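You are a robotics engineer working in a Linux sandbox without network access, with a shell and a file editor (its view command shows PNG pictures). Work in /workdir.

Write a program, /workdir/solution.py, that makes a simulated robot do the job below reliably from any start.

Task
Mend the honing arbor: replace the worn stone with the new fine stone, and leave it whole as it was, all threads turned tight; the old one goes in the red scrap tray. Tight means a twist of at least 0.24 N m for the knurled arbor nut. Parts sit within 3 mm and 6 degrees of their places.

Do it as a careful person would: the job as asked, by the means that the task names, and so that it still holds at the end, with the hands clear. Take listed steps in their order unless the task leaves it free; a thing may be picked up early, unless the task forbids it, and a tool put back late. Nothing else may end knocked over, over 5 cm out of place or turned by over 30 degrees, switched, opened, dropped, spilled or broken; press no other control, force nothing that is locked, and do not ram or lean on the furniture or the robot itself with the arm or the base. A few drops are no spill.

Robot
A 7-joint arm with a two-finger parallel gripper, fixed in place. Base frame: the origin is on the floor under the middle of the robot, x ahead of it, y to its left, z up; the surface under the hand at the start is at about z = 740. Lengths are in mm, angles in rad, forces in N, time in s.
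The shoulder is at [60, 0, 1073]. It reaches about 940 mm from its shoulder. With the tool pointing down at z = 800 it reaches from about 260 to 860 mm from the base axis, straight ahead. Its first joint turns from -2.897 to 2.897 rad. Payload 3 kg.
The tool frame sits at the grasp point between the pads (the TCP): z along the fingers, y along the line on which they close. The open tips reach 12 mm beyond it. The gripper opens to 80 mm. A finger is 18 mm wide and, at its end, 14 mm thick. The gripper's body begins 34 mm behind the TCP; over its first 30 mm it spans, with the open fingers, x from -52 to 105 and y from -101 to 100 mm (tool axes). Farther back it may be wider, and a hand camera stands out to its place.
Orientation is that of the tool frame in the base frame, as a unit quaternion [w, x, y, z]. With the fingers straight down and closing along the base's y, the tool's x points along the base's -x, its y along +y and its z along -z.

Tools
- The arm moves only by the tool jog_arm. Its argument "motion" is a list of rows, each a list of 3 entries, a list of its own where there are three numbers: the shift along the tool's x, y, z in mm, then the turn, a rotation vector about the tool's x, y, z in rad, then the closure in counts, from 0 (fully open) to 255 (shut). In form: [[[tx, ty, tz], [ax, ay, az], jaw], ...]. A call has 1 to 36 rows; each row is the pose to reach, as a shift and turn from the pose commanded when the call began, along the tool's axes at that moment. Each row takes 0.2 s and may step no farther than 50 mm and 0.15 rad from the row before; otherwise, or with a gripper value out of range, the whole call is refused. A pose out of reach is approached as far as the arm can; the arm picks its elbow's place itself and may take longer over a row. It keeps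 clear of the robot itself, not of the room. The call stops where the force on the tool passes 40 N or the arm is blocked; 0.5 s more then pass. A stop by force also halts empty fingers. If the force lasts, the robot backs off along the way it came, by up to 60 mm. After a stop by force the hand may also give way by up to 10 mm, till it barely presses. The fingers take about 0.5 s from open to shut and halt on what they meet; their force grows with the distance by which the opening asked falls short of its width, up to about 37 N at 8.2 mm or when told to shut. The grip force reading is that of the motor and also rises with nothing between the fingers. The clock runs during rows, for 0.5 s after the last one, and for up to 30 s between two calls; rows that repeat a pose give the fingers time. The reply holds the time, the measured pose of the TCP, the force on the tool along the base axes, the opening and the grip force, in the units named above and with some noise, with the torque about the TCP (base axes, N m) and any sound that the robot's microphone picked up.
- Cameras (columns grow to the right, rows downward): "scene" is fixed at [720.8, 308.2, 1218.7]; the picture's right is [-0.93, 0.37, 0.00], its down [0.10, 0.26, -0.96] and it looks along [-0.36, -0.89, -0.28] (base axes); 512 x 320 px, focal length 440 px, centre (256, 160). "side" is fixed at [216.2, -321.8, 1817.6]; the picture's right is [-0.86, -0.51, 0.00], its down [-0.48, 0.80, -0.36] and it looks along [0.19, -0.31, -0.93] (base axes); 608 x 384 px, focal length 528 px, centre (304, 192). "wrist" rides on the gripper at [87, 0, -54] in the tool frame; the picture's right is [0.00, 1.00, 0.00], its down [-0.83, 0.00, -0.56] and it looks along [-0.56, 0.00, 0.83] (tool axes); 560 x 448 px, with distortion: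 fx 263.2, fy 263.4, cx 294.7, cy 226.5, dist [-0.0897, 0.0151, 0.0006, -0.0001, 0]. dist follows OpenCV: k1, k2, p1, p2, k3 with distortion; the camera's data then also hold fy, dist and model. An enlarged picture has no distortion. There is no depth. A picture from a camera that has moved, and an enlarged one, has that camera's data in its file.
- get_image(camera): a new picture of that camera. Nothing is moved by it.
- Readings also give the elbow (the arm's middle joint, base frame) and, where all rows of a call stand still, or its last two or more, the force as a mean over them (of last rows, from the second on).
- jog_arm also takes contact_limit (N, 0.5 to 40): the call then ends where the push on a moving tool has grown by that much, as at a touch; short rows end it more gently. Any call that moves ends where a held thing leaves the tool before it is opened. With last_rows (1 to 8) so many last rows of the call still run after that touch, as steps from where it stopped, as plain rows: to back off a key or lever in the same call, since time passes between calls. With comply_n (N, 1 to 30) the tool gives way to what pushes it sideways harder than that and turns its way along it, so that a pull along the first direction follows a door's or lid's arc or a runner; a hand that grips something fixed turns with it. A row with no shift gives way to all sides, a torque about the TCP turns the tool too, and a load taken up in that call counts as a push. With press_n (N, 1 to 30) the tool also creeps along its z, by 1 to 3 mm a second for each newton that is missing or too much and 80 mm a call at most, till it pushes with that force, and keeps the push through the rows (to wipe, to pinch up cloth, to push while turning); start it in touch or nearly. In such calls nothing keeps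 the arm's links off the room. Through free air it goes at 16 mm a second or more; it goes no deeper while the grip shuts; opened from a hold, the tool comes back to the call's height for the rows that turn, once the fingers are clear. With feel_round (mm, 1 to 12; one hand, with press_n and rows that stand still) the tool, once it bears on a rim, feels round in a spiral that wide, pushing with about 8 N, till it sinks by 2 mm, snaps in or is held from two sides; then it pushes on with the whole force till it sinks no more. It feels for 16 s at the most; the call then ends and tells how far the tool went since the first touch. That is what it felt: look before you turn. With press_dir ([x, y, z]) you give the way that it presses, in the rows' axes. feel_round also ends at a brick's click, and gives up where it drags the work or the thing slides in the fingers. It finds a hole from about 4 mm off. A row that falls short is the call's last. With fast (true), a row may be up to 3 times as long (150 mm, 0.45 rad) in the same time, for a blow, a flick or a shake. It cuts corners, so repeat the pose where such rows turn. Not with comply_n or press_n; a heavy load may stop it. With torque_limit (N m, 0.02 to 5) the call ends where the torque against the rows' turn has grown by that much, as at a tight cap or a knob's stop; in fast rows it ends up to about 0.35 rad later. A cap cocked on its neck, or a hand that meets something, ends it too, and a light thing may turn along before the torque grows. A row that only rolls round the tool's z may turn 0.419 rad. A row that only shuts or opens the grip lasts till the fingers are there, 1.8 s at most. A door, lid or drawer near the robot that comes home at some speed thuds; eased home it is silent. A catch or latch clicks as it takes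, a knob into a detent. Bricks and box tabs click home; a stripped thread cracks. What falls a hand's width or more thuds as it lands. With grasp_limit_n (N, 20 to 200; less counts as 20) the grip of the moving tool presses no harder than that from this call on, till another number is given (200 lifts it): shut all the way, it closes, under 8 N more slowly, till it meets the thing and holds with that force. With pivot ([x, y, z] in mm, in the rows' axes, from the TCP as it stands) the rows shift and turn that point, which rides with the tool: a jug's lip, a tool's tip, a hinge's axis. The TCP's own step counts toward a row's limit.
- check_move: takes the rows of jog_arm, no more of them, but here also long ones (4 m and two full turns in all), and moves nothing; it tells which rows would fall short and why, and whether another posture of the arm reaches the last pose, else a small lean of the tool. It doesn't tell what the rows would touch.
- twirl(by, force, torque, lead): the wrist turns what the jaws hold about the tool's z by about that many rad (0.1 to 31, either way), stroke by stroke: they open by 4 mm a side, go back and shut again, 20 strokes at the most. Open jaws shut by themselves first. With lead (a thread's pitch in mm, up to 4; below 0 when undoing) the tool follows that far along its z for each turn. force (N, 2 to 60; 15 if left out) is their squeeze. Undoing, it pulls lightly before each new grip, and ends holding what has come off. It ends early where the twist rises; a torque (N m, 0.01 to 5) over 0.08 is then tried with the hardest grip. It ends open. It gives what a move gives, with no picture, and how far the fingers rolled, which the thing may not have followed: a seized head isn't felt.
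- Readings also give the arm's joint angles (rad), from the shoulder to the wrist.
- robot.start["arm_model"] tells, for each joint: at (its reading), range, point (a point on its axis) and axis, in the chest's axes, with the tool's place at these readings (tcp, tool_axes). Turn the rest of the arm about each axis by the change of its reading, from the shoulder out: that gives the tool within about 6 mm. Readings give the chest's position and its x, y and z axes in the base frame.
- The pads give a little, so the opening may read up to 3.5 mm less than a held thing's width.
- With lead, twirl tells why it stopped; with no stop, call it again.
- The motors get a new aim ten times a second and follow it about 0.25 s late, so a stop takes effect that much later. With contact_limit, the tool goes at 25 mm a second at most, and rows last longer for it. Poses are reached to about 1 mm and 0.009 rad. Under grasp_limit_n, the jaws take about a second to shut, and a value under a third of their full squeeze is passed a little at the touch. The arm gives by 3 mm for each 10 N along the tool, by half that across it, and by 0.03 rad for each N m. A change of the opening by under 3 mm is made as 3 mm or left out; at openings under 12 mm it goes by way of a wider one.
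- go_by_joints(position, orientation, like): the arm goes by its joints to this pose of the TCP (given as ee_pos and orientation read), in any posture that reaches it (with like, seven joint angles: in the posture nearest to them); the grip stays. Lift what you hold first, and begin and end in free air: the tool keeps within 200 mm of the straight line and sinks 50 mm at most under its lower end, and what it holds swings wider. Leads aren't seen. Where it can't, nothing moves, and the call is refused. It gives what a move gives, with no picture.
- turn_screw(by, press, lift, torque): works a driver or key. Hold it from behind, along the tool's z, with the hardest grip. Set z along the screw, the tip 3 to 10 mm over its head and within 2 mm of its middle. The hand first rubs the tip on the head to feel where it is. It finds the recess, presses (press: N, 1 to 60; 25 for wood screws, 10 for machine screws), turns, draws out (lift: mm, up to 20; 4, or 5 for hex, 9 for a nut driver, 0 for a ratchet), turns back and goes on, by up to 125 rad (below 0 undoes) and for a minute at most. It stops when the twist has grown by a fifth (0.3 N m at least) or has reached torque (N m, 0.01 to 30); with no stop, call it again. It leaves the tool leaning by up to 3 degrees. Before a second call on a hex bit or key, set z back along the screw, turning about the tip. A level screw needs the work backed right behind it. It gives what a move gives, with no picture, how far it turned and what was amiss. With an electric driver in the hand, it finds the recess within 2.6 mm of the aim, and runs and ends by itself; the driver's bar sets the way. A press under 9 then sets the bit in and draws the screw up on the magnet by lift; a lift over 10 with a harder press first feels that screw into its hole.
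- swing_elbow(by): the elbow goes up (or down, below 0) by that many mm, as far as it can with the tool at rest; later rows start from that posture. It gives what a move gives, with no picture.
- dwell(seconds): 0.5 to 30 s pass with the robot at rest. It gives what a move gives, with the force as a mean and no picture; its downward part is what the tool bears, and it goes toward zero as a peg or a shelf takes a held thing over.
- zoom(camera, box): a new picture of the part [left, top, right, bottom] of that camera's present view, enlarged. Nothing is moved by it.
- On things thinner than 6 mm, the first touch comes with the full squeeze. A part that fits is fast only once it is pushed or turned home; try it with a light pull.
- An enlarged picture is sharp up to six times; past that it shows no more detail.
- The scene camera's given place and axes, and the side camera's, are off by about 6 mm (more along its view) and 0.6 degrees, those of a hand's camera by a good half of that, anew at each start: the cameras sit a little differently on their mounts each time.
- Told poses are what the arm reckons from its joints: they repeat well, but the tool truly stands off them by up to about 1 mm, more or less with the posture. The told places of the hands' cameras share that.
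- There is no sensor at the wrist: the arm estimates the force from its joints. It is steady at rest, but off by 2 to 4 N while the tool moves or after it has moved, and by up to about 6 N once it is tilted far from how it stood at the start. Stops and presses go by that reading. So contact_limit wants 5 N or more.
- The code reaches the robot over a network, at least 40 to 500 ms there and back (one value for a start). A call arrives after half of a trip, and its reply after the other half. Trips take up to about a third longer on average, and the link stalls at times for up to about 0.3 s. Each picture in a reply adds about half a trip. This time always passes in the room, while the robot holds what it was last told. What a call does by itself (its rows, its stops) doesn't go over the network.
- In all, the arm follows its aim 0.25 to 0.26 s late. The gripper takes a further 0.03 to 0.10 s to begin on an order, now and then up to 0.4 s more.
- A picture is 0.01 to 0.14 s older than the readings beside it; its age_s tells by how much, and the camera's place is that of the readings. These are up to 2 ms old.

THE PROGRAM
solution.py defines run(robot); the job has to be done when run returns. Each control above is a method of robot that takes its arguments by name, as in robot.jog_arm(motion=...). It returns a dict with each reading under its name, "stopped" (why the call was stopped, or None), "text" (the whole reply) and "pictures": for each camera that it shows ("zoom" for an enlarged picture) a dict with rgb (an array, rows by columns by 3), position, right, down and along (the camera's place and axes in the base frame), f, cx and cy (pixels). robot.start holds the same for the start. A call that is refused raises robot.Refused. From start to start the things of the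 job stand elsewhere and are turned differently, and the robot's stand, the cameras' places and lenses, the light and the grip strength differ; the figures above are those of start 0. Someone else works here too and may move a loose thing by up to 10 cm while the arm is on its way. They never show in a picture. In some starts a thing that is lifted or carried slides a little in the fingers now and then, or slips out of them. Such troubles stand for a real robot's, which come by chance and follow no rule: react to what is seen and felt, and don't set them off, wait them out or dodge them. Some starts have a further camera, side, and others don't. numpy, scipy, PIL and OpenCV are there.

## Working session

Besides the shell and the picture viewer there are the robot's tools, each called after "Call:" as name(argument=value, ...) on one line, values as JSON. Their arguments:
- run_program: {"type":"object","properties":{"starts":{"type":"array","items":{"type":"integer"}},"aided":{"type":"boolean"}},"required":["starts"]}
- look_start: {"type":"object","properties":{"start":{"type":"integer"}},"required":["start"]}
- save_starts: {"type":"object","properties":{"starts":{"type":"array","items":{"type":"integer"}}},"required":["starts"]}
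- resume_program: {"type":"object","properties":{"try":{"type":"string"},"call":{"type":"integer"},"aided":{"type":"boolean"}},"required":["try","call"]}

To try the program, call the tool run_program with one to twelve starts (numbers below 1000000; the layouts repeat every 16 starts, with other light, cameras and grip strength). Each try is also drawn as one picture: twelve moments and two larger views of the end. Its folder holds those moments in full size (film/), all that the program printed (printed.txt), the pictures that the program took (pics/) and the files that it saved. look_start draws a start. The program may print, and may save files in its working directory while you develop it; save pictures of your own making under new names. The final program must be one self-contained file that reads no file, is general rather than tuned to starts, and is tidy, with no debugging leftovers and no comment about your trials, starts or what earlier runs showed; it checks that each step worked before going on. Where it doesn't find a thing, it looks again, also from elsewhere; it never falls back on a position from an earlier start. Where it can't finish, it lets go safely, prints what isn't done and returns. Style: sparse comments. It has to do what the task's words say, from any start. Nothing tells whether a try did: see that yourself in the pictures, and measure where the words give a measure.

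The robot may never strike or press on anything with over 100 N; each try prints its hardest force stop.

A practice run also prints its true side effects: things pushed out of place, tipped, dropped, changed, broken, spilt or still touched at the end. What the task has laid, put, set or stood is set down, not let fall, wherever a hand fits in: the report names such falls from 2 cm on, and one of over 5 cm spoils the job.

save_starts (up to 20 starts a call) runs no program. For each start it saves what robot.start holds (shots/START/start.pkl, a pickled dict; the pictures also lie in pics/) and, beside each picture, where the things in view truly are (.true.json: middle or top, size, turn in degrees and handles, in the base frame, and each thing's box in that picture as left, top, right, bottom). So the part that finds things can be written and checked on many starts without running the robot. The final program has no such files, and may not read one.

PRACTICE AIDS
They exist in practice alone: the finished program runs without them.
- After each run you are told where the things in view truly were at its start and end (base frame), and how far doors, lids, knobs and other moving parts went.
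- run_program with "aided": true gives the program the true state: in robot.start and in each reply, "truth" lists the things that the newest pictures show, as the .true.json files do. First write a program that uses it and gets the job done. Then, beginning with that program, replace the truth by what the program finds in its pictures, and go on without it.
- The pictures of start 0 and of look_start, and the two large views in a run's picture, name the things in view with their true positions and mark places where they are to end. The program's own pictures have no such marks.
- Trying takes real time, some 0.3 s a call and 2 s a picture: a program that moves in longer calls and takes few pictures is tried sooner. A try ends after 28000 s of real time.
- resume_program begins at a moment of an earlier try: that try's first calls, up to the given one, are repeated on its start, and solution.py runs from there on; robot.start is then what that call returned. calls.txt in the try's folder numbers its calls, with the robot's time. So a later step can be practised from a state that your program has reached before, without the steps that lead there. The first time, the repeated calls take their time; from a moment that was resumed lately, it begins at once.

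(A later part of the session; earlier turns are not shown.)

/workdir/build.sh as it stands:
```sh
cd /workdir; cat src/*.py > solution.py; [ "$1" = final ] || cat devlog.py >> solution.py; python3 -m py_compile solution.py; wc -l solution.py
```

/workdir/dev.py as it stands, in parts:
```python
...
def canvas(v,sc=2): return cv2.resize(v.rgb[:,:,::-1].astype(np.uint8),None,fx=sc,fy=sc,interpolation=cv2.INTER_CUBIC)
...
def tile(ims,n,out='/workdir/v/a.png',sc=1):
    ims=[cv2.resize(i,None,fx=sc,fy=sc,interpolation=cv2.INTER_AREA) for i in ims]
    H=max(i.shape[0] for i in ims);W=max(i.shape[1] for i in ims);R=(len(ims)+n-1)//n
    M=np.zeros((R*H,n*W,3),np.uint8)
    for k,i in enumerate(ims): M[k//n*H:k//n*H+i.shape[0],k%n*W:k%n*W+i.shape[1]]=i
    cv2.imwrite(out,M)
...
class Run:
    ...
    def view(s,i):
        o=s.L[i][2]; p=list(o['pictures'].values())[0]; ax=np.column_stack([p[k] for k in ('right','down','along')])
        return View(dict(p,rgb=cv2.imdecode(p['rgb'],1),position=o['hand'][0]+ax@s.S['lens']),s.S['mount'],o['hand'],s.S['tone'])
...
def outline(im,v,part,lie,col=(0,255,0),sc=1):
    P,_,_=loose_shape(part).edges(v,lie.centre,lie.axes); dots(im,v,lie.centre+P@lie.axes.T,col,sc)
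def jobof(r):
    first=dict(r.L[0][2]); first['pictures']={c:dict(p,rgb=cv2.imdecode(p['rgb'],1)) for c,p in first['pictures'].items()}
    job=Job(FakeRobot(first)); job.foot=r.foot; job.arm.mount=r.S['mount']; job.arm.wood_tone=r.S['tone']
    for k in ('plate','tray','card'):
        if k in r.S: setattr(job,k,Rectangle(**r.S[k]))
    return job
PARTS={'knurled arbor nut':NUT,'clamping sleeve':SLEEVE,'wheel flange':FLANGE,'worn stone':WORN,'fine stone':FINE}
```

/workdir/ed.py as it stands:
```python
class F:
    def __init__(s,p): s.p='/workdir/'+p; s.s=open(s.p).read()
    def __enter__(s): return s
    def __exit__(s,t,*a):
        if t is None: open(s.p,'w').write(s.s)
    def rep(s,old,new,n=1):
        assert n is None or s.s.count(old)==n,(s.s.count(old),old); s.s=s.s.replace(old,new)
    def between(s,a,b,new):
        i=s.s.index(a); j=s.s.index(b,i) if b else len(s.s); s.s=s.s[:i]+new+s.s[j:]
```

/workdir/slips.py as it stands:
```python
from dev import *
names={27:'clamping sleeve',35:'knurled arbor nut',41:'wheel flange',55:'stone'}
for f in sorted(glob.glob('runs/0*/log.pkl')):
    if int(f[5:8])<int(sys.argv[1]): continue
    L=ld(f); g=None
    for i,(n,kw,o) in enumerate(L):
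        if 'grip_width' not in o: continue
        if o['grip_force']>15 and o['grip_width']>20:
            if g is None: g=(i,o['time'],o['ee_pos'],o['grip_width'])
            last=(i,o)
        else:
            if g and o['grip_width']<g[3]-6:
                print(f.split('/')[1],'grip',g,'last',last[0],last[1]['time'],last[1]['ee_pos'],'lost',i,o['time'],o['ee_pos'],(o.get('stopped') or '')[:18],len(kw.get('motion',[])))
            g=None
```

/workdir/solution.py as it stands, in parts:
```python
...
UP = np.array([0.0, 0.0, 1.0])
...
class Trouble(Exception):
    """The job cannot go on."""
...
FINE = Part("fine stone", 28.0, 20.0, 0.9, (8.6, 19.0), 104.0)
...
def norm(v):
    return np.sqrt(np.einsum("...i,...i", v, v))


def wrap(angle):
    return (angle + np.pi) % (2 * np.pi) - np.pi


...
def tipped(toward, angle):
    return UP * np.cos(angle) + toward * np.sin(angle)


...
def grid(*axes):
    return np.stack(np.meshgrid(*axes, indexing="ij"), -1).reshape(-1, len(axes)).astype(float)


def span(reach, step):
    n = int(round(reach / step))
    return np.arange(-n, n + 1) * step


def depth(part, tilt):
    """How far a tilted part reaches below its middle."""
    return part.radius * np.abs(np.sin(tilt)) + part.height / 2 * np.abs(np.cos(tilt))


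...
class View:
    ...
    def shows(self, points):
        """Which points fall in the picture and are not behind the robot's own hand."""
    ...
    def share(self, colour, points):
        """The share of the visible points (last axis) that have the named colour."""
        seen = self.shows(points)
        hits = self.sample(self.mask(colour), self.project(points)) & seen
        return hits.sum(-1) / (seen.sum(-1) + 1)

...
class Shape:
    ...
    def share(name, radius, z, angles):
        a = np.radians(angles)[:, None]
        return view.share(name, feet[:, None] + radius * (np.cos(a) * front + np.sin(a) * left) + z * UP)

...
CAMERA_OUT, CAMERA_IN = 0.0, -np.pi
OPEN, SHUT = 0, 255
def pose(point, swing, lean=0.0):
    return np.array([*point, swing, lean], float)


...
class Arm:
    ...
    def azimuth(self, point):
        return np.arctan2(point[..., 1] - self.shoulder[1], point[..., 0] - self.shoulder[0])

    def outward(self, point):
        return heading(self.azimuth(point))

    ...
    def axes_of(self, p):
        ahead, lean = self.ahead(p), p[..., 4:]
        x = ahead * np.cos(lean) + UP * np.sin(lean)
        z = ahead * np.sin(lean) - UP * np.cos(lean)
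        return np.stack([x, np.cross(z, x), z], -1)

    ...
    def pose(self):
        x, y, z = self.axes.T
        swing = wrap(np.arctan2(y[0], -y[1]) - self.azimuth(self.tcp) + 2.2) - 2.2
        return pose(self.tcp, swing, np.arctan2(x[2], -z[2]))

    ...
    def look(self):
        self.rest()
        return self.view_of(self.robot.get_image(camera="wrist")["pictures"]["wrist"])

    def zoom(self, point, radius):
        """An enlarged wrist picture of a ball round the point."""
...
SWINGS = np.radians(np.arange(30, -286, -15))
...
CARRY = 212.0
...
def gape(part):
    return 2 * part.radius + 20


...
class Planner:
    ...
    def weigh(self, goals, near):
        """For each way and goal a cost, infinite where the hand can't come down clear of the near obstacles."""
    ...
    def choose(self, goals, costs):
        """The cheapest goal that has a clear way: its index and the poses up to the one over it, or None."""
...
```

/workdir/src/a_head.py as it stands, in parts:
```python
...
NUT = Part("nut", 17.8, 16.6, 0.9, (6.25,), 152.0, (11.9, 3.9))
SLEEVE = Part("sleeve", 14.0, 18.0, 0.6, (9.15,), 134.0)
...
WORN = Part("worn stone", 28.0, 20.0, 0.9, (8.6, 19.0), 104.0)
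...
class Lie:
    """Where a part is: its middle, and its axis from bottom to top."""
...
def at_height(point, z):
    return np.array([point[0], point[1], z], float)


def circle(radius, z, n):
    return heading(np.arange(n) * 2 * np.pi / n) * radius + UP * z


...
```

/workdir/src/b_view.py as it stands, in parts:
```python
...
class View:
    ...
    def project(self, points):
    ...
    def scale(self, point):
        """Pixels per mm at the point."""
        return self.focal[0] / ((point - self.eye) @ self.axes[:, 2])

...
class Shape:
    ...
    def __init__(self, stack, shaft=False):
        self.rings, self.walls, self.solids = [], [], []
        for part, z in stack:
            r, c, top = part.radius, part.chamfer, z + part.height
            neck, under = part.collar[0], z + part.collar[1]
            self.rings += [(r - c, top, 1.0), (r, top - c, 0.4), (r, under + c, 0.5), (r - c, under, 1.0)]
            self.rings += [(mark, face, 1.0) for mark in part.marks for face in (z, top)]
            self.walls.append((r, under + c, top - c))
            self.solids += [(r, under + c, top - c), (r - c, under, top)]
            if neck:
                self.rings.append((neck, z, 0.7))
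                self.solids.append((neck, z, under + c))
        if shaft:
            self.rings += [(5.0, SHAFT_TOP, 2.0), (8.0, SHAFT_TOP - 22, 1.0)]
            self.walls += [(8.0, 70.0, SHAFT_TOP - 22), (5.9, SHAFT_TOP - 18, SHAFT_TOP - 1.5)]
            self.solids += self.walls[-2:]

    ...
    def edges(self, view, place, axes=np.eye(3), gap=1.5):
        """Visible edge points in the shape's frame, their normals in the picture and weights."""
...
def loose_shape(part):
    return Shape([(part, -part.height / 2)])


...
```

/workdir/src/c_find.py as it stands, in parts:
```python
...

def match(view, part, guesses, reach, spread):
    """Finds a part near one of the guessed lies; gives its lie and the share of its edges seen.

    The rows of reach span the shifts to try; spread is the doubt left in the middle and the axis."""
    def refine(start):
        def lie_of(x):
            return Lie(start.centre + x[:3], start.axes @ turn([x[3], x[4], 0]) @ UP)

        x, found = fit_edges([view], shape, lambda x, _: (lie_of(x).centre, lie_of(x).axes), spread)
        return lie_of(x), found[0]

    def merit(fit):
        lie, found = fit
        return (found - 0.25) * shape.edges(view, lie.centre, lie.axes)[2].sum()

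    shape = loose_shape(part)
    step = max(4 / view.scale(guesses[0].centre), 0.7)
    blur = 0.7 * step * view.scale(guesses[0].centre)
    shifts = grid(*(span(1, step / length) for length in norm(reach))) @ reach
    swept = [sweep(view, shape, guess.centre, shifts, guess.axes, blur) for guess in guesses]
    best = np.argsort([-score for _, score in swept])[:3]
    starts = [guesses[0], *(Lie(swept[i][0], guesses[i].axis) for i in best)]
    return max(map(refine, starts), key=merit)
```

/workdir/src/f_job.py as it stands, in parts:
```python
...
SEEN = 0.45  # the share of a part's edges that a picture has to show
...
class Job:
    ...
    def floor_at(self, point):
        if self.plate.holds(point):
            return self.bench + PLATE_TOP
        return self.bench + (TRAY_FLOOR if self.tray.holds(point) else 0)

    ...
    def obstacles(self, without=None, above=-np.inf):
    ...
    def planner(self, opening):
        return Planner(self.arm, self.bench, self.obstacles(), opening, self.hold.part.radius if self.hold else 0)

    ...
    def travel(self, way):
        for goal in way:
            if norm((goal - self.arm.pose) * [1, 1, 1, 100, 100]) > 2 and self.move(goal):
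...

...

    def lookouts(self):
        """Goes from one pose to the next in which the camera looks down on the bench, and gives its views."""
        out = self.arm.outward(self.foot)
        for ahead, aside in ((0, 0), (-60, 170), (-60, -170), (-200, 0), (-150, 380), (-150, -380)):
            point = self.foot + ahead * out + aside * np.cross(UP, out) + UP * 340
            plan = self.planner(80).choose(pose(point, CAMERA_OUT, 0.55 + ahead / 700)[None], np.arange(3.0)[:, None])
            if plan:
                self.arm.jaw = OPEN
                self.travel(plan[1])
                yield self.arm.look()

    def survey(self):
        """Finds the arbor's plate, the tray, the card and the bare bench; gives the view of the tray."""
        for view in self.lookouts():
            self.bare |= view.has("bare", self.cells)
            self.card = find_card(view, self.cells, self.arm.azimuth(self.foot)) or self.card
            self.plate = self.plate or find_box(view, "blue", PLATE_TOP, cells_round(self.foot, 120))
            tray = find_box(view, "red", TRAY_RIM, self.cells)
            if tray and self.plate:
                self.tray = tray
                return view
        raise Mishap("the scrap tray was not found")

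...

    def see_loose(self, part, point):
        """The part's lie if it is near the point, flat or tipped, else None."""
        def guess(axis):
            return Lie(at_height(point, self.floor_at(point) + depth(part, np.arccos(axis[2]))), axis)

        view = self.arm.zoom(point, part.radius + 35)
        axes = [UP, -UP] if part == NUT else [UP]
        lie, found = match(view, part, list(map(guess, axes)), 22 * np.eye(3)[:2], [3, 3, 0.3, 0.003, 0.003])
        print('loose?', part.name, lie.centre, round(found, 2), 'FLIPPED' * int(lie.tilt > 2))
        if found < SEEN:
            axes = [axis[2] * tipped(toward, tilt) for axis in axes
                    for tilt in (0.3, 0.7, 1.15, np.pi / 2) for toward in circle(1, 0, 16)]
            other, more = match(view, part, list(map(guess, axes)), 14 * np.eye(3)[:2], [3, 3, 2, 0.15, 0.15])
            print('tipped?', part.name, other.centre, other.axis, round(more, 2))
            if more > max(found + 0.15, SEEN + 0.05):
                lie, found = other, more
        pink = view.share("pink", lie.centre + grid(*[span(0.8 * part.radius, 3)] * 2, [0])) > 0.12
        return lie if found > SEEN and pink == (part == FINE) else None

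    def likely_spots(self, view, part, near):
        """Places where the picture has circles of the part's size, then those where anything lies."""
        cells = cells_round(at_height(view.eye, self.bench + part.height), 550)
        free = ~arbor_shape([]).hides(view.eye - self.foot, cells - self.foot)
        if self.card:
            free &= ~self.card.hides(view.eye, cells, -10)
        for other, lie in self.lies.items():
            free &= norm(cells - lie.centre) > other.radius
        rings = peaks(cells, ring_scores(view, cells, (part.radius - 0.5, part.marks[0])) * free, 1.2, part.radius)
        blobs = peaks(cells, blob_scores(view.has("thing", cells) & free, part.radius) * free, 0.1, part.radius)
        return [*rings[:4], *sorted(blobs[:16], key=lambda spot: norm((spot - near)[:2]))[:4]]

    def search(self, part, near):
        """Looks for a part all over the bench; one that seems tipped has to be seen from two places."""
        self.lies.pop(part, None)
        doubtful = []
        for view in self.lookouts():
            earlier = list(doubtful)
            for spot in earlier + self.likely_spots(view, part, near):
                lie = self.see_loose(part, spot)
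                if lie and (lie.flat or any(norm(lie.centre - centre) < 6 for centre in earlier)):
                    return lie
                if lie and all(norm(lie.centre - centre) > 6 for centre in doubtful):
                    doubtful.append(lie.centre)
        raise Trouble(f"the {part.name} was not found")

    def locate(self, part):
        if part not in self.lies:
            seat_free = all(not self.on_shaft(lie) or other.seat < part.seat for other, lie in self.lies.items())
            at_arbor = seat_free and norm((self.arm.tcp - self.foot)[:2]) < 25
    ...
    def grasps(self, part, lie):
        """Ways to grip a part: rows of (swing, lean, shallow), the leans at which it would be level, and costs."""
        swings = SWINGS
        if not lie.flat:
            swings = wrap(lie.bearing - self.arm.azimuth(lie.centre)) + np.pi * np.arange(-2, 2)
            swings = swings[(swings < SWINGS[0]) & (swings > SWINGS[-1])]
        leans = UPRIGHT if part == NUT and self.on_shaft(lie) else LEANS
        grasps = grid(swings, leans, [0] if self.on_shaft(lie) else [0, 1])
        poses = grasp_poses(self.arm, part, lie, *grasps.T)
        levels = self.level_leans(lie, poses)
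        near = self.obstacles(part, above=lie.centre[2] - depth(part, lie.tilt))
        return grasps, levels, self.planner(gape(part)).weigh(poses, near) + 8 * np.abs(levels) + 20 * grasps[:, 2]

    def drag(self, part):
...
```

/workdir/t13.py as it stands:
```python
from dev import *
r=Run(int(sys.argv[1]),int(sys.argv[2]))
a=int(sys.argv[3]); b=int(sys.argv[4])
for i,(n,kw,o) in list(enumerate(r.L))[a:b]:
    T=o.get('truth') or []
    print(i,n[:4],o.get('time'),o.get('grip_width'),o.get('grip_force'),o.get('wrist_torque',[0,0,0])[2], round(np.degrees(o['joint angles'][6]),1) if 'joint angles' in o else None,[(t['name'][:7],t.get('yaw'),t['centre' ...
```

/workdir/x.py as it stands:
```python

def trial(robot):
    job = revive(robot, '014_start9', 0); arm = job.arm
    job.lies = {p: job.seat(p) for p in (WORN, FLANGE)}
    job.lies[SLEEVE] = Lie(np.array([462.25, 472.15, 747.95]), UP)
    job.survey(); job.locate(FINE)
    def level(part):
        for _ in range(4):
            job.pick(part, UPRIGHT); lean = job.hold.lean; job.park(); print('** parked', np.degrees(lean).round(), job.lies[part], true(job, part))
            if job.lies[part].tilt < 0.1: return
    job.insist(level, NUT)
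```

```bash
cd /workdir && cut -c1-170 runs/023_start9/notes.txt | sed 's/array//g; s/  */ /g' | grep -v "gripped" | head -50
```

```text
[6|0] loose? fine stone [726.08 473.21 749.37] 0.57 
[8|0] on shaft? nut [1.09 0.82 5.65] 0.18
[12|0] loose? nut [833.31 231.69 747.7 ] 0.55 FLIPPED
[12|0] grasp nut [-135.01 -24. 0. ] [683. 684. 685.] 1 212
[15|0] loose? nut [833.62 232.65 747.38] 0.66 FLIPPED
[21|0] hold nut [ 1.94 -0.11 7.01] moved [ 0.85 -0.11 -0.73] 180.0 0.66
[21|0] carry (([786.53, 122.76, 739.4 ]), ([-90. , 61.21]), ([-20., -19., -18.]), 1)
[24|0] hold nut [1.96 0.07 7.06] moved [0.02 0.07 0.05] 95.0 0.68
[27|0] set down nut [ 0.12 -0.07 -4.04]
[31|0] loose? nut [786.61 122.26 747.69] 0.16 
[31|0] tipped? nut [797.17 126.67 755.55] [ 0.29 -0.96 0.03] 0.3
[36|0] loose? nut [642.28 355.93 760.69] 0.12 
[36|0] tipped? nut [633.69 363.6 772.79] [-0.67 -0.65 0.37] 0.22
[38|0] loose? nut [570.93 428.04 760.69] 0.17 
[38|0] tipped? nut [575.91 419.67 772.4 ] [-0.69 -0.67 0.27] 0.43
[40|0] loose? nut [465.9 472.21 747.71] 0.27 
[40|0] tipped? nut [469.27 476.54 757.34] [ 0.26 -0.65 0.72] 0.36
[42|0] loose? nut [790.86 126.28 747.71] 0.29 FLIPPED
[42|0] tipped? nut [789.43 130.12 753.05] [ 0.23 0.12 -0.97] 0.35
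[44|0] loose? nut [789.34 131.33 747.7 ] 0.3 
[44|0] tipped? nut [789.66 125.48 758. ] [ 0.18 -0.98 0. ] 0.65
[46|0] loose? nut [679.71 -88.92 747.73] 0.09 
[46|0] tipped? nut [713.17 -90.62 756.4 ] [ 0.54 0.53 -0.65] 0.25
[48|0] loose? nut [531.17 44.93 747.71] 0.14 
[48|0] tipped? nut [548.23 75.5 756.25] [ 0.54 0.53 -0.65] 0.3
[50|0] loose? nut [625.09 370.83 760.7 ] 0.14 
[50|0] tipped? nut [609.05 371.27 770.37] [-0.7 -0.72 0.04] 0.23
[55|0] loose? nut [789.04 120.67 747.7 ] 0.25 
[55|0] tipped? nut [788.35 126.56 759.17] [ 0.33 -0.91 -0.25] 0.54
[55|0] ** parked 156.0 Lie(centre=([788.35, 126.56, 759.17]), axis=([ 0.33, -0.91, -0.25])) [([791.0, 127.0, 758.0], 90)]
[55|0] grasp nut [-80.08 -24. 0. ] [275. 276. 277.] 1 52
[58|0] loose? nut [786.33 131.58 747.89] 0.18 
[58|0] tipped? nut [790.78 124.29 756.91] [ 0.15 -0.69 0.71] 0.38
[63|0] loose? nut [574.28 430.59 760.69] 0.19 
[63|0] tipped? nut [576.72 419.43 772.52] [-0.68 -0.68 0.29] 0.32
[65|0] loose? nut [641.92 355.83 760.7 ] 0.12 
[65|0] tipped? nut [630.38 361.62 771.87] [ 0.65 0.64 -0.41] 0.19
[67|0] loose? nut [466.06 472.25 747.7 ] 0.25 
[67|0] tipped? nut [469.02 476.42 757.2 ] [ 0.27 -0.65 0.71] 0.38
[69|0] loose? nut [789.12 131.63 747.71] 0.3 
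[69|0] tipped? nut [790.44 121.45 757.56] [-0.18 0.98 -0. ] 0.64
[71|0] loose? nut [ 698.64 -107.79 747.73] 0.06 
[71|0] tipped? nut [714.82 -92.24 756.34] [ 0.54 0.54 -0.65] 0.25
[73|0] loose? nut [530.54 45.9 747.7 ] 0.12 
[73|0] tipped? nut [546.57 77.49 756.4 ] [ 0.54 0.54 -0.65] 0.34
[75|0] loose? nut [615.57 396.85 760.7 ] 0.17 
[75|0] tipped? nut [616.86 379.88 771.83] [-0.64 -0.68 0.36] 0.22
[80|0] loose? nut [790.34 121.6 747.69] 0.26 FLIPPED
[80|0] tipped? nut [788.67 127.34 759.32] [ 0.25 -0.95 -0.2 ] 0.51
[82|0] loose? nut [562.86 430.58 760.68] 0.15 
```

```bash
cd /workdir && tail -4 runs/023_start9/notes.txt | cut -c1-150; python3 - <<'E'
from dev import *
r=Run(23,9); ims=[]
for i in (31,44,55,58,80):
    v=r.view(i); im=canvas(v,1); u=v.project(np.array([790,126,757.5])).astype(int); h=int(32*v.scale(np.array([790,126,757.5])))
    im2=im.copy(); outline(im2,v,NUT,Lie(np.array([790,125.6,757.4]),np.array([.18,-.98,0])))
    ims+=[cv2.resize(cv2.getRectSubPix(k,(2*h,2*h),tuple(map(float,u))),(280,280)) for k in (im,im2)]
tile(ims[::2]+ims[1::2],5)
E
```

```text
  File "solution.py", line 1111, in search
    raise Trouble(f"the {part.name} was not found")
<run_path>.Trouble: the nut was not found
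```

View /workdir/v/a.png

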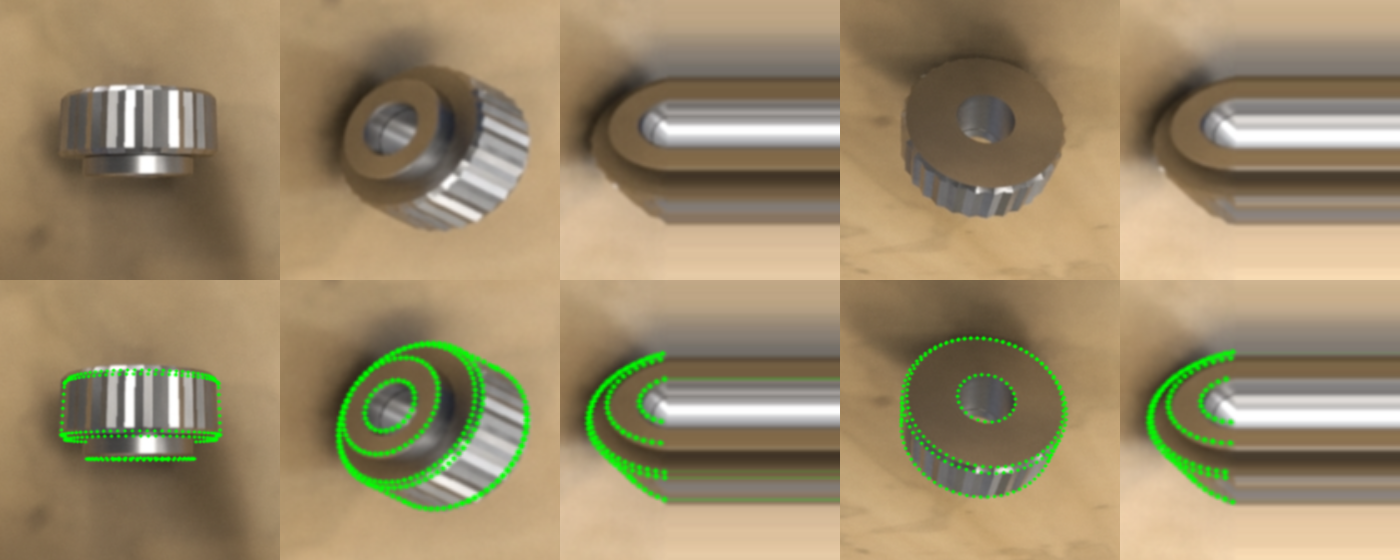

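```bash
cd /workdir && python3 - <<'E'
from ed import F
with F('src/b_view.py') as f:
    f.rep("                self.solids.append((neck, z, under + c))\n","                self.walls.append((neck, z, under + c))\n                self.solids.append(self.walls[-1])\n")
E
cat > t19.py <<'E'
from dev import *
import re,time
from multiprocessing import Pool
def job(a):
    run,i,name,c=a; r=Run(run,9); v=r.view(i); part={'nut':NUT,'sleeve':SLEEVE,'worn stone':WORN}[name]
    J=jobof(r); t=time.time()
    G=[Lie(at_height(c,J.floor_at(c)+part.radius),ax) for ax in circle(1,0,32)[:32 if part==NUT else 16]]
    lie,f=match(v,part,G,16*np.eye(3)[:2],[3,3,.4,.06,.06])
    return '%d/%d %s %s %s %.2f m%.0f'%(run,i,name[:3],lie.centre.round(),lie.axis,f,(f-.25)*loose_shape(part).edges(v,lie.centre,lie.axes)[2].sum())
C=[]
for run,ids in ((23,(31,38,40,42,44,48,55,58,69)),(21,(65,69,80,84,93,95,98))):
    for l in open(f'runs/{run:03d}_start9/notes.txt'):
        m=re.match(r'\[(\d+)\|\d+\] tipped\? (.*?) \[(.*?)\]',l)
        if m and int(m[1]) in ids: C.append((run,int(m[1]),m[2],np.array(m[3].split(),float)))
with Pool() as p: print(*p.map(job,C),sep='\n')
E
python3 t19.py
```

```text
23/31 nut [791. 125. 757.] [ 0.19 -0.98  0.02] 0.53 m55
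23/38 nut [593. 401. 770.] [ 0.81  0.58 -0.04] 0.27 m4
23/40 nut [465. 475. 757.] [ 0.92  0.39 -0.01] 0.24 m-1
23/42 nut [790. 125. 757.] [ 0.18 -0.98  0.  ] 0.65 m84
23/44 nut [790. 125. 757.] [ 0.19 -0.98  0.  ] 0.64 m82
23/48 nut [560.  83. 757.] [ 0.81  0.58 -0.01] 0.13 m-9
23/55 nut [790. 124. 757.] [ 0.19 -0.98  0.01] 0.58 m26
23/58 nut [790. 126. 757.] [ 0.19 -0.98  0.01] 0.64 m58
23/69 nut [790. 125. 757.] [ 0.18 -0.98  0.  ] 0.65 m84
21/65 sle [456. 615. 753.] [ 0.71  0.7  -0.06] 0.56 m52
21/69 sle [527.  60. 753.] [-0.69  0.72 -0.01] 0.13 m-8
21/80 sle [685. 206. 753.] [-0.89  0.46 -0.01] 0.64 m62
21/84 sle [690. 361. 753.] [ 0.78  0.63 -0.01] 0.49 m40
21/93 sle [505.  80. 753.] [-0.57  0.82 -0.03] 0.25 m-1
21/95 sle [685. 207. 753.] [-0.89  0.46  0.03] 0.69 m72
21/98 sle [684. 207. 753.] [-0.89  0.46  0.01] 0.70 m65
```

```bash
cd /workdir && python3 - <<'E'
from ed import F
with F('src/f_job.py') as f:
    f.between('    def lookouts(self):','    def survey(self','''    def go_to(self, goal):
        """Takes the open hand to a pose high over the bench, if there is a way."""
        plan = self.planner(80).choose(goal[None], np.arange(3.0)[:, None])
        if plan:
            self.arm.jaw = OPEN
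            self.travel(plan[1])
        return plan is not None

    def lookouts(self):
        """Goes from one pose to the next in which the camera looks down on the bench, and gives its views."""
        out = self.arm.outward(self.foot)
        for ahead, aside in ((0, 0), (-60, 170), (-60, -170), (-200, 0), (-150, 380), (-150, -380)):
            point = self.foot + ahead * out + aside * np.cross(UP, out) + UP * 340
            if self.go_to(pose(point, CAMERA_OUT, 0.55 + ahead / 700)):
                yield self.arm.look()

''')
    f.between('    def see_loose(self','    def likely_spots(','''    def see_loose(self, part, point):
        """The part's lie if it is near the point: flat, on its rim or leaning on something. Else None."""
        view, floor, others = self.arm.zoom(point, part.radius + 35), self.floor_at(point), self.obstacles(part)
        faces = [1, -1] if part == NUT else [1]
        kinds = [(np.outer(faces, UP), 22, 0.3, 0.003), (circle(1, 0, 32)[:16 * len(faces)], 18, 0.4, 0.06)]
        if (norm(others[:, :3] - point) - others[:, 3]).min() < part.radius + 10:
            kinds.append(([face * tipped(toward, tilt) for face in faces for tilt in (0.25, 0.55, 0.9)
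                           for toward in circle(1, 0, 12)], 14, 1.5, 0.12))
        for axes, reach, rise, sway in kinds:
            guesses = [Lie(at_height(point, floor + depth(part, np.arccos(axis[2]))), axis) for axis in axes]
            lie, found = match(view, part, guesses, reach * np.eye(3)[:2], [3, 3, rise, sway, sway])
            body = lie.centre + grid(*[span(0.7 * part.radius, 2)] * 2, [0]) @ lie.axes.T
            coloured = view.share("pink", body) > 0.12, view.share("red", body) + view.share("blue", body) > 0.45
            print('loose?', part.name, lie.centre, lie.axis if lie.tilt > 0.02 else '', round(found, 2), np.array([view.share(c, body) for c in ("pink", "red", "blue")]))
            if found > SEEN and view.shows(body).mean() > 0.6 and coloured == (part == FINE, False):
                return lie
        return None

''')
    f.between('    def search(self','        raise Trouble(f"the {part.name} was not found")','''    def search(self, part, near):
        """Looks for a part all over the bench; one that seems tipped has to be seen from near as well."""
        self.lies.pop(part, None)
        for view in self.lookouts():
            doubtful = []
            for spot in self.likely_spots(view, part, near):
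                lie = self.see_loose(part, spot)
                if lie and lie.flat:
                    return lie
                if lie:
                    doubtful.append(lie.centre)
            for spot in doubtful:
                if self.go_to(pose(spot - 90 * self.arm.outward(spot) + UP * CARRY, CAMERA_OUT, 0.55)):
                    lie = self.see_loose(part, spot)
                    if lie and norm(lie.centre - spot) < 6:
                        return lie
''')
    f.rep('''            swings = wrap(lie.bearing - self.arm.azimuth(lie.centre)) + np.pi * np.arange(-2, 2)
            swings = swings[(swings < SWINGS[0]) & (swings > SWINGS[-1])]
''','''            toward = lie.bearing - self.arm.azimuth(lie.centre)
            swings = SWINGS[1:] + toward % np.radians(15)
            swings = swings[np.abs(np.sin(swings - toward) * np.sin(lie.tilt)) < 0.3]
''')
    f.rep('''        return grasps, levels, self.planner(gape(part)).weigh(poses, near) + 8 * np.abs(levels) + 20 * grasps[:, 2]
''','''        askew = np.abs(self.arm.axes_of(poses)[:, :, 1] @ lie.axis)
        costs = self.planner(gape(part)).weigh(poses, near) + 8 * np.abs(levels) + 20 * grasps[:, 2] + 150 * askew
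        return grasps, levels, costs
''')
E
cat src/*.py resume_head.py x.py > solution.py
```

```text
(no output)
```

Call:
resume_program(try="020_start9", call=155, aided=true)

```text
start 9: the program ran to its end; ended at 388 s after 51 calls; force stops 0; side effects: none; picture: runs/024_start9/film.png
truly, at the start (base frame, mm): wheel flange middle [636.0, 424.0, 805.0], turned -45.0 degrees; coarse stone middle [636.0, 424.0, 820.0], turned -45.0 degrees; brass spacer ring middle [636.0, 424.0, 837.0], turned -45.0 degrees; fine stone middle [726.0, 475.0, 750.0], turned 40.0 degrees; wheel flange middle [636.0, 424.0, 869.0], turned -45.0 degrees; clamping sleeve middle [636.0, 424.0, 883.0], turned -45.0 degrees; knurled arbor nut middle [636.0, 424.0, 900.0], turned -45.0 degrees; worn stone middle [636.0, 424.0, 854.0], turned -45.0 degrees; red scrap tray inside top [544.0, 622.0, 744.0], turned -45.0 degrees
truly, at the end (base frame, mm): wheel flange middle [636.0, 424.0, 805.0], turned -45.0 degrees; coarse stone middle [636.0, 424.0, 820.0], turned -45.0 degrees; brass spacer ring middle [636.0, 424.0, 837.0], turned -45.0 degrees; fine stone middle [726.0, 475.0, 750.0], turned 40.0 degrees; wheel flange middle [636.0, 424.0, 869.0], turned -45.0 degrees; clamping sleeve middle [462.0, 474.0, 749.0], turned -62.0 degrees; knurled arbor nut middle [787.0, 128.0, 748.0], turned -136.0 degrees; worn stone middle [636.0, 424.0, 854.0], turned -45.0 degrees; red scrap tray inside top [544.0, 622.0, 744.0], turned -45.0 degrees
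```

```bash
cd /workdir && cut -c1-170 runs/024_start9/notes.txt | sed 's/array//g; s/  */ /g' | grep -v "gripped" | head -36
```

```text
[6|0] loose? fine stone [726.09 473.29 749.36] 0.57 [0.33 0. 0. ]
[8|0] on shaft? nut [ 1.32 -0.78 3.34] 0.2
[12|0] loose? nut [833.54 231.85 747.7 ] [ 0. -0. -1.] 0.58 [0. 0. 0.]
[12|0] grasp nut [-135.01 -24. 0. ] [683. 684. 685.] 1 211
[15|0] loose? nut [832.53 230.98 748.09] [ 0. 0. -1.] 0.47 [0. 0. 0.23]
[21|0] hold nut [ 1.71 -0.08 8.76] moved [-0.52 -0.08 0.66] 179.8 0.65
[21|0] carry (([786.53, 122.76, 739.4 ]), ([-90. , 60.63]), ([-20., -19., -18.]), 1)
[24|0] hold nut [1.53 0.05 8.94] moved [-0.18 0.05 0.18] 95.2 0.7
[27|0] set down nut [-0.41 0.24 -3.72]
[31|0] loose? nut [797.85 122.29 747.69] 0.19 [0. 0. 0.]
[31|0] loose? nut [788.72 124.55 757.47] [ 0.17 -0.99 0.02] 0.55 [0. 0. 0.]
[31|0] ** parked 156.0 Lie(centre=([788.72, 124.55, 757.47]), axis=([ 0.17, -0.99, 0.02])) [([789.0, 127.0, 758.0], 90)]
[31|0] grasp nut [-89.83 -24. 0. ] [190. 191. 192.] 1 148
[34|0] loose? nut [787.64 128.97 748. ] 0.19 [0. 0. 0.]
[34|0] loose? nut [787.98 125.43 757.13] [ 0.16 -0.99 0. ] 0.67 [0. 0. 0.]
[40|0] hold nut [-0.94 -0.12 1. ] moved [ 0.23 -0.12 0.84] 84.3 0.64
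[40|0] carry (([786.53, 122.76, 739.4 ]), ([-90. , 47.29]), ([-21., -20., -19.]), 1)
[43|0] hold nut [-1.2 -0.11 0.29] moved [-0.26 -0.11 -0.71] 19.1 0.79
[47|0] set down nut [ 0.77 -0.07 0.55]
[51|0] loose? nut [786.44 126.78 747.99] 0.57 [0. 0. 0.]
[51|0] ** parked 60.0 Lie(centre=([786.44, 126.78, 747.99]), axis=([ 0., -0., 1.])) [([787.0, 128.0, 748.0], 0)]
```

```bash
cd /workdir && python3 - <<'E'
from ed import F
with F('src/f_job.py') as f:
    f.between("            body = lie.centre + grid(","                return lie\n        return None","""            print('loose?', part.name, lie.centre, lie.axis if lie.tilt > 0.02 else '', round(found, 2), looks_like(view, part, lie))
            if found > SEEN and looks_like(view, part, lie):
""")
with F('src/c_find.py') as f:
    f.rep('def match(','''def looks_like(view, part, lie):
    """Whether the lie is well in view and has the part's colours: the stones differ in nothing else."""
    body = lie.centre + np.vstack([circle(k * part.radius, 0, 24) for k in (0.4, 0.75, 0.9)]) @ lie.axes.T
    if part in (WORN, FINE) and (view.share("pink", body) > 0.18) != (part == FINE):
        return False
    return view.shows(body).mean() > 0.55 and (lie.flat or view.share("red", body) + view.share("blue", body) < 0.45)


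def match(''')
E
python3 - <<'E'
from dev import *
import re
for run,st in [(14,9),(18,0),(18,2),(18,13),(18,14),(9,8),(9,3),(9,4),(9,5),(9,6),(9,11)]:
    r=Run(run,st); out=[]
    for l in open(f'runs/{run:03d}_start{st}/notes.txt'):
        m=re.match(r'\[(\d+)\|\d+\] loose\? (\w+) stone \[(.*?)\] ([\d.]+)',l)
        if m and float(m[4])>.45:
            c=np.array(m[3].split(),float); v=r.view(int(m[1])); body=c+np.vstack([circle(k*28,0,24) for k in (.4,.75,.9)])
            out.append('%s%.2f/%.1f'%(m[2][0],v.share('pink',body),v.shows(body).mean()))
    print(st,*out)
E
sh build.sh
```

```text
9 f0.63/1.0 w0.01/1.0 w0.00/1.0 w0.00/1.0 f0.53/0.9 f0.58/1.0 f0.53/0.9 f0.64/1.0 f0.37/1.0 f0.41/1.0 f0.58/1.0
0 f0.58/1.0 w0.00/1.0 w0.00/1.0 w0.01/1.0 f0.40/1.0 f0.41/1.0 f0.56/1.0
2 f0.58/1.0 w0.00/1.0 w0.00/1.0 w0.00/1.0
13 f0.64/1.0 w0.00/1.0 w0.00/1.0 w0.00/1.0 f0.60/1.0 f0.55/1.0
14 f0.62/1.0 w0.00/1.0 w0.00/1.0
8 f0.53/1.0 w0.01/1.0 w0.00/1.0 w0.00/1.0 f0.45/1.0 f0.59/1.0
3
4 f0.55/1.0 w0.03/1.0 w0.01/1.0 w0.01/1.0
5 f0.58/1.0 w0.00/1.0 w0.00/1.0 w0.00/1.0
6
11 f0.62/1.0 w0.00/1.0 w0.00/1.0 w0.00/1.0
1590 solution.py
```

Call:
run_program(starts=[2,14,15,10,12,7], aided=true)

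```text
start 2: the program ran to its end; ended at 793 s after 498 calls; force stops 0; side effects: none; picture: runs/025_start2/film.png
truly, at the start (base frame, mm): wheel flange middle [495.0, 566.0, 805.0], turned -45.0 degrees; coarse stone middle [495.0, 566.0, 820.0], turned -45.0 degrees; brass spacer ring middle [495.0, 566.0, 837.0], turned -45.0 degrees; fine stone middle [594.0, 648.0, 750.0], turned 111.0 degrees; wheel flange middle [495.0, 566.0, 869.0], turned -45.0 degrees; clamping sleeve middle [495.0, 566.0, 883.0], turned -45.0 degrees; knurled arbor nut middle [495.0, 566.0, 900.0], turned -45.0 degrees; worn stone middle [495.0, 566.0, 854.0], turned -45.0 degrees; red scrap tray inside top [403.0, 764.0, 744.0], turned -45.0 degrees
truly, at the end (base frame, mm): wheel flange middle [495.0, 566.0, 805.0], turned -47.0 degrees; coarse stone middle [495.0, 566.0, 820.0], turned -47.0 degrees; brass spacer ring middle [495.0, 566.0, 837.0], turned -48.0 degrees; fine stone middle [495.0, 566.0, 854.0], turned 115.0 degrees; wheel flange middle [495.0, 566.0, 869.0], turned -49.0 degrees; clamping sleeve middle [495.0, 566.0, 883.0], turned -20.0 degrees; knurled arbor nut middle [495.0, 566.0, 900.0], turned 67.0 degrees; worn stone middle [404.0, 765.0, 754.0], turned -150.0 degrees; red scrap tray inside top [403.0, 764.0, 744.0], turned -45.0 degrees; scrap tray middle [403.0, 764.0, 755.0], turned -45.0 degrees; leaflet middle [782.0, 754.0, 873.0], turned -34.0 degrees
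[196] Trying again, since the worn stone slipped out of the fingers.
[454] The twist 0.22 0.76
[455] Trying again, since the nut is not tight on its seat.
[494] The twist 0.35 -0.11
[498] Done.

start 14: the program ran to its end; ended at 318 s after 206 calls; force stops 0; side effects: none; picture: runs/025_start14/film.png
truly, at the start (base frame, mm): wheel flange middle [636.0, 424.0, 805.0], turned -45.0 degrees; coarse stone middle [636.0, 424.0, 820.0], turned -45.0 degrees; brass spacer ring middle [636.0, 424.0, 837.0], turned -45.0 degrees; fine stone middle [823.0, 451.0, 750.0], turned 117.0 degrees; wheel flange middle [636.0, 424.0, 869.0], turned -45.0 degrees; clamping sleeve middle [636.0, 424.0, 883.0], turned -45.0 degrees; knurled arbor nut middle [636.0, 424.0, 900.0], turned -45.0 degrees; worn stone middle [636.0, 424.0, 854.0], turned -45.0 degrees; red scrap tray inside top [544.0, 622.0, 744.0], turned -45.0 degrees
truly, at the end (base frame, mm): wheel flange middle [636.0, 424.0, 805.0], turned -45.0 degrees; coarse stone middle [636.0, 424.0, 820.0], turned -45.0 degrees; brass spacer ring middle [636.0, 424.0, 837.0], turned -45.0 degrees; fine stone middle [823.0, 451.0, 750.0], turned 117.0 degrees; wheel flange middle [686.0, 250.0, 745.0], turned -59.0 degrees; clamping sleeve middle [461.0, 474.0, 749.0], turned -62.0 degrees; knurled arbor nut middle [535.0, 273.0, 748.0], turned 78.0 degrees; worn stone middle [538.0, 616.0, 754.0], turned -76.0 degrees; red scrap tray inside top [544.0, 622.0, 744.0], turned -45.0 degrees; scrap tray middle [544.0, 622.0, 755.0], turned -45.0 degrees; leaflet middle [897.0, 677.0, 873.0], turned -37.0 degrees
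[198] Trying again, since the hand can't get at the fine stone.
[199] Trying again, since the hand can't get at the fine stone.
[200] Trying again, since the hand can't get at the fine stone.
[201] Trying again, since the hand can't get at the fine stone.
[202] Trying again, since the hand can't get at the fine stone.
[203] Trying again, since the hand can't get at the fine stone.
[204] Trying again, since the hand can't get at the fine stone.
[205] Stopped, since the hand can't get at the fine stone. Not done: put on the fine stone; put on the flange; put on the sleeve; screw on the nut; tighten the nut; see that the worn stone is still in the tray.

start 15: the program ran to its end; ended at 902 s after 483 calls; force stops 0; side effects: none; picture: runs/025_start15/film.png
truly, at the start (base frame, mm): wheel flange middle [750.0, -100.0, 805.0], turned -90.0 degrees; coarse stone middle [750.0, -100.0, 820.0], turned -90.0 degrees; brass spacer ring middle [750.0, -100.0, 837.0], turned -90.0 degrees; fine stone middle [846.0, -152.0, 750.0], turned -60.0 degrees; wheel flange middle [750.0, -100.0, 869.0], turned -90.0 degrees; clamping sleeve middle [750.0, -100.0, 883.0], turned -90.0 degrees; knurled arbor nut middle [750.0, -100.0, 900.0], turned -90.0 degrees; worn stone middle [750.0, -100.0, 854.0], turned -90.0 degrees; red scrap tray inside top [825.0, 105.0, 744.0], turned -90.0 degrees
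truly, at the end (base frame, mm): wheel flange middle [750.0, -100.0, 805.0], turned -93.0 degrees; coarse stone middle [750.0, -100.0, 820.0], turned -93.0 degrees; brass spacer ring middle [750.0, -100.0, 837.0], turned -94.0 degrees; fine stone middle [750.0, -100.0, 854.0], turned -62.0 degrees; wheel flange middle [750.0, -100.0, 869.0], turned -96.0 degrees; clamping sleeve middle [750.0, -100.0, 883.0], turned -129.0 degrees; knurled arbor nut middle [750.0, -100.0, 900.0], turned 60.0 degrees; worn stone middle [826.0, 105.0, 754.0], turned -164.0 degrees; red scrap tray inside top [825.0, 105.0, 744.0], turned -90.0 degrees; scrap tray middle [825.0, 105.0, 755.0], turned -90.0 degrees; leaflet middle [1065.0, -111.0, 873.0], turned -100.0 degrees
[439] The twist 0.26 0.64
[440] Trying again, since the nut is not tight on its seat.
[479] The twist 0.65 0.0
[483] Done.

start 10: the program ran to its end; ended at 640 s after 411 calls; force stops 0; side effects: none; picture: runs/025_start10/film.png
truly, at the start (base frame, mm): wheel flange middle [353.0, -636.0, 805.0], turned -135.0 degrees; coarse stone middle [353.0, -636.0, 820.0], turned -135.0 degrees; brass spacer ring middle [353.0, -636.0, 837.0], turned -135.0 degrees; fine stone middle [222.0, -853.0, 750.0], turned -137.0 degrees; wheel flange middle [353.0, -636.0, 869.0], turned -135.0 degrees; clamping sleeve middle [353.0, -636.0, 883.0], turned -135.0 degrees; knurled arbor nut middle [353.0, -636.0, 900.0], turned -135.0 degrees; worn stone middle [353.0, -636.0, 854.0], turned -135.0 degrees; red scrap tray inside top [551.0, -545.0, 744.0], turned -135.0 degrees
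truly, at the end (base frame, mm): wheel flange middle [354.0, -636.0, 805.0], turned -137.0 degrees; coarse stone middle [354.0, -636.0, 820.0], turned -137.0 degrees; brass spacer ring middle [354.0, -636.0, 837.0], turned -138.0 degrees; fine stone middle [353.0, -637.0, 854.0], turned -132.0 degrees; wheel flange middle [354.0, -637.0, 869.0], turned -139.0 degrees; clamping sleeve middle [354.0, -637.0, 883.0], turned -171.0 degrees; knurled arbor nut middle [353.0, -636.0, 900.0], turned 0.0 degrees; worn stone middle [552.0, -546.0, 754.0], turned 47.0 degrees; red scrap tray inside top [551.0, -545.0, 744.0], turned -135.0 degrees; leaflet middle [531.0, -852.0, 873.0], turned -140.0 degrees; scrap tray middle [551.0, -545.0, 755.0], turned -135.0 degrees
[218] Trying again, since the fine stone slipped out of the fingers.
[407] The twist 0.77 0.54
[411] Done.

start 12: the program ran to its end; ended at 753 s after 472 calls; force stops 0; side effects: none; picture: runs/025_start12/film.png
truly, at the start (base frame, mm): wheel flange middle [700.0, -100.0, 805.0], turned -90.0 degrees; coarse stone middle [700.0, -100.0, 820.0], turned -90.0 degrees; brass spacer ring middle [700.0, -100.0, 837.0], turned -90.0 degrees; fine stone middle [805.0, -236.0, 750.0], turned 126.0 degrees; wheel flange middle [700.0, -100.0, 869.0], turned -90.0 degrees; clamping sleeve middle [700.0, -100.0, 883.0], turned -90.0 degrees; knurled arbor nut middle [700.0, -100.0, 900.0], turned -90.0 degrees; worn stone middle [700.0, -100.0, 854.0], turned -90.0 degrees; red scrap tray inside top [775.0, 105.0, 744.0], turned -90.0 degrees
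truly, at the end (base frame, mm): wheel flange middle [700.0, -100.0, 805.0], turned -92.0 degrees; coarse stone middle [700.0, -100.0, 820.0], turned -92.0 degrees; brass spacer ring middle [700.0, -100.0, 837.0], turned -92.0 degrees; fine stone middle [700.0, -100.0, 854.0], turned 140.0 degrees; wheel flange middle [700.0, -100.0, 869.0], turned -95.0 degrees; clamping sleeve middle [700.0, -100.0, 883.0], turned -95.0 degrees; knurled arbor nut middle [700.0, -100.0, 900.0], turned -142.0 degrees; worn stone middle [777.0, 105.0, 754.0], turned -133.0 degrees; red scrap tray inside top [775.0, 106.0, 744.0], turned -90.0 degrees; scrap tray middle [775.0, 106.0, 755.0], turned -90.0 degrees; leaflet middle [1026.0, -158.0, 873.0], turned -104.0 degrees
[255] Trying again, since the fine stone slipped out of the fingers.
[339] Trying again, since the nut slipped out of the fingers.
[468] The twist 0.36 0.06
[472] Done.

start 7: the program ran to its end; ended at 692 s after 400 calls; force stops 0; side effects: none; picture: runs/025_start7/film.png
truly, at the start (base frame, mm): coarse stone middle [750.0, -100.0, 820.0], turned -90.0 degrees; brass spacer ring middle [750.0, -100.0, 837.0], turned -90.0 degrees; fine stone middle [652.0, -98.0, 750.0], turned -88.0 degrees; wheel flange middle [750.0, -100.0, 869.0], turned -90.0 degrees; clamping sleeve middle [750.0, -100.0, 883.0], turned -90.0 degrees; knurled arbor nut middle [750.0, -100.0, 900.0], turned -90.0 degrees; worn stone middle [750.0, -100.0, 854.0], turned -90.0 degrees; red scrap tray inside top [825.0, 105.0, 744.0], turned -90.0 degrees
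truly, at the end (base frame, mm): coarse stone middle [750.0, -100.0, 820.0], turned -92.0 degrees; brass spacer ring middle [750.0, -100.0, 837.0], turned -92.0 degrees; fine stone middle [750.0, -100.0, 854.0], turned -89.0 degrees; wheel flange middle [750.0, -100.0, 869.0], turned -153.0 degrees; clamping sleeve middle [750.0, -100.0, 883.0], turned 146.0 degrees; knurled arbor nut middle [750.0, -100.0, 900.0], turned 74.0 degrees; worn stone middle [827.0, 105.0, 754.0], turned 46.0 degrees; red scrap tray inside top [825.0, 105.0, 744.0], turned -90.0 degrees; scrap tray middle [825.0, 105.0, 755.0], turned -90.0 degrees; leaflet middle [1119.0, -149.0, 873.0], turned -99.0 degrees
[396] The twist 0.54 0.37
[400] Done.
```

```bash
cd /workdir; for s in 2 15 10 12 7; do echo S$s; grep -E "stroke|twist " runs/025_start$s/notes.txt | grep -v "The\|stroke [2-9]\|stroke 1[01]" | cut -c1-120 | sed 's/  */ /g; s/stopped in.*/STOP/'; done; grep -hE "drag|hooked" runs/025_start*/notes.txt | cut -c1-120; python3 slips.py 25; python3 t13.py 25 2 405 485 | awk '$5>20' | sed "s/.*knurled', //; s/,.*//" | paste -sd' '
```

```text
S2
[442|730] twist [ 0.08 0.02 0.17 0.06 0.12 0.09 0.33 0.08 0.08 0.02 0.14 0.24 0.17 -0.05 0.06 0.23]
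[454|742] twist [-0.02 0.04 -0.07 0.06 -0.11 0.01 0.11 -0.12 -0.08 -0.14]
[482|774] twist [0.46 0.29 0.2 0.12 0.41 0.39 0.3 0.08 0.11 0.13 0.22 0.37 0.29 0.21 0.14 0.11]
[494|786] twist [ 0.02 -0.02 -0.08 0.05 0.03 -0.08 0.1 0.09 -0.07 0.09]
S15
[427|821] twist [-0.05 -0.1 -0.23 -0.18 -0.06 -0.23 0.01 -0.07 -0.15 -0.11 0.01 0.07 0.08 0.03 0.02 0.2 ]
[439|836] twist [-0.05 -0.15 -0.19 -0.03 -0.14 -0.2 -0.26 -0.29 -0.25 -0.2 ]
[467|878] twist [-0.01 0.4 0.58 0.32 0.22 0.14 -0.09 0.33 0.53 0.31 -0.01 0.02 -0.05 0.24 0.55 0.25]
[479|893] twist [-0.3 -0.2 -0.25 -0.22 -0.07 -0.12 -0.22 -0.34 -0.19 -0.27]
S10
[362|586] stroke 1.58 None
[395|622] twist [0.33 0.36 0.05 0.31 0.45 0.66 0.56 0.64 0.79 0.88 0.72 0.4 0.56 0.2 0.47 0.65]
[407|633] twist [ 0.05 0.04 0.04 0. -0.01 -0.03 0. -0.02 0.05 0.15]
S12
[423|698] stroke 1.22 None
[456|735] twist [ 0.07 0.15 0.39 0.43 0.42 0.32 0.52 0.36 0.2 0.2 -0.05 -0.18 0.34 0.17 0.22 0.15]
[468|746] twist [ 0.19 0.18 0.12 0.02 0.07 0.01 0.03 -0.02 -0.05 0.02]
S7
[356|637] stroke 0.99 STOP
[384|672] twist [0.24 0.09 0.26 0.27 0.17 0.28 0.4 0.31 0.38 0.42 0.41 0.26 0.34 0.59 0.67 0.48]
[396|685] twist [-0.06 -0.08 0.13 0.14 0.07 0.1 -0.02 0.04 0.08 0.02]
[228|380] drag [ 60.1 -60.1   0. ] [ 0. 30.] [ -9. -47.  12.] -6.491715874051101
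[237|408] hooked [0.52 0.47 1.11] [0.1 0.6 1.4]
[238|413] dragged [ 0.4  -1.45  1.81] [-0.1  0.1 -0.2]
025_start10 grip (209, 336.0, [221.1, -850.7, 756.4], 55.3) last 209 336.0 [221.1, -850.7, 756.4] lost 210 338.3 [220.4, -851.3, 806.6] stopped in row 7:  7
025_start12 grip (243, 393.4, [578.0, -372.5, 756.0], 55.1) last 245 396.5 [577.7, -373.1, 806.6] lost 247 398.7 [616.5, -287.5, 851.4] stopped in row 4:  10
025_start12 grip (325, 532.7, [599.6, 50.6, 752.9], 35.0) last 327 535.9 [599.4, 50.1, 802.8] lost 329 538.5 [687.1, -80.5, 931.5] stopped in row 7:  7
025_start2 grip (184, 305.6, [446.4, 390.3, 755.1], 55.1) last 188 312.1 [446.0, 390.4, 952.3] lost 189 314.1 [430.8, 529.4, 952.8] stopped in row 6:  15
161.0 161.0 -138.0 -138.0 -139.0 -139.0 -139.0 -139.0 173.0 169.0 165.0 162.0 157.0 153.0 150.0 146.0 142.0 138.0 134.0 130.0 126.0 122.0 118.0 114.0 111.0 111.0 111.0 111.0 71.0 71.0 70.0 70.0 70.0 70.0 69.0 69.0 68.0 68.0 68.0 68.0 67.0 67.0 67.0 67.0 67.0
```

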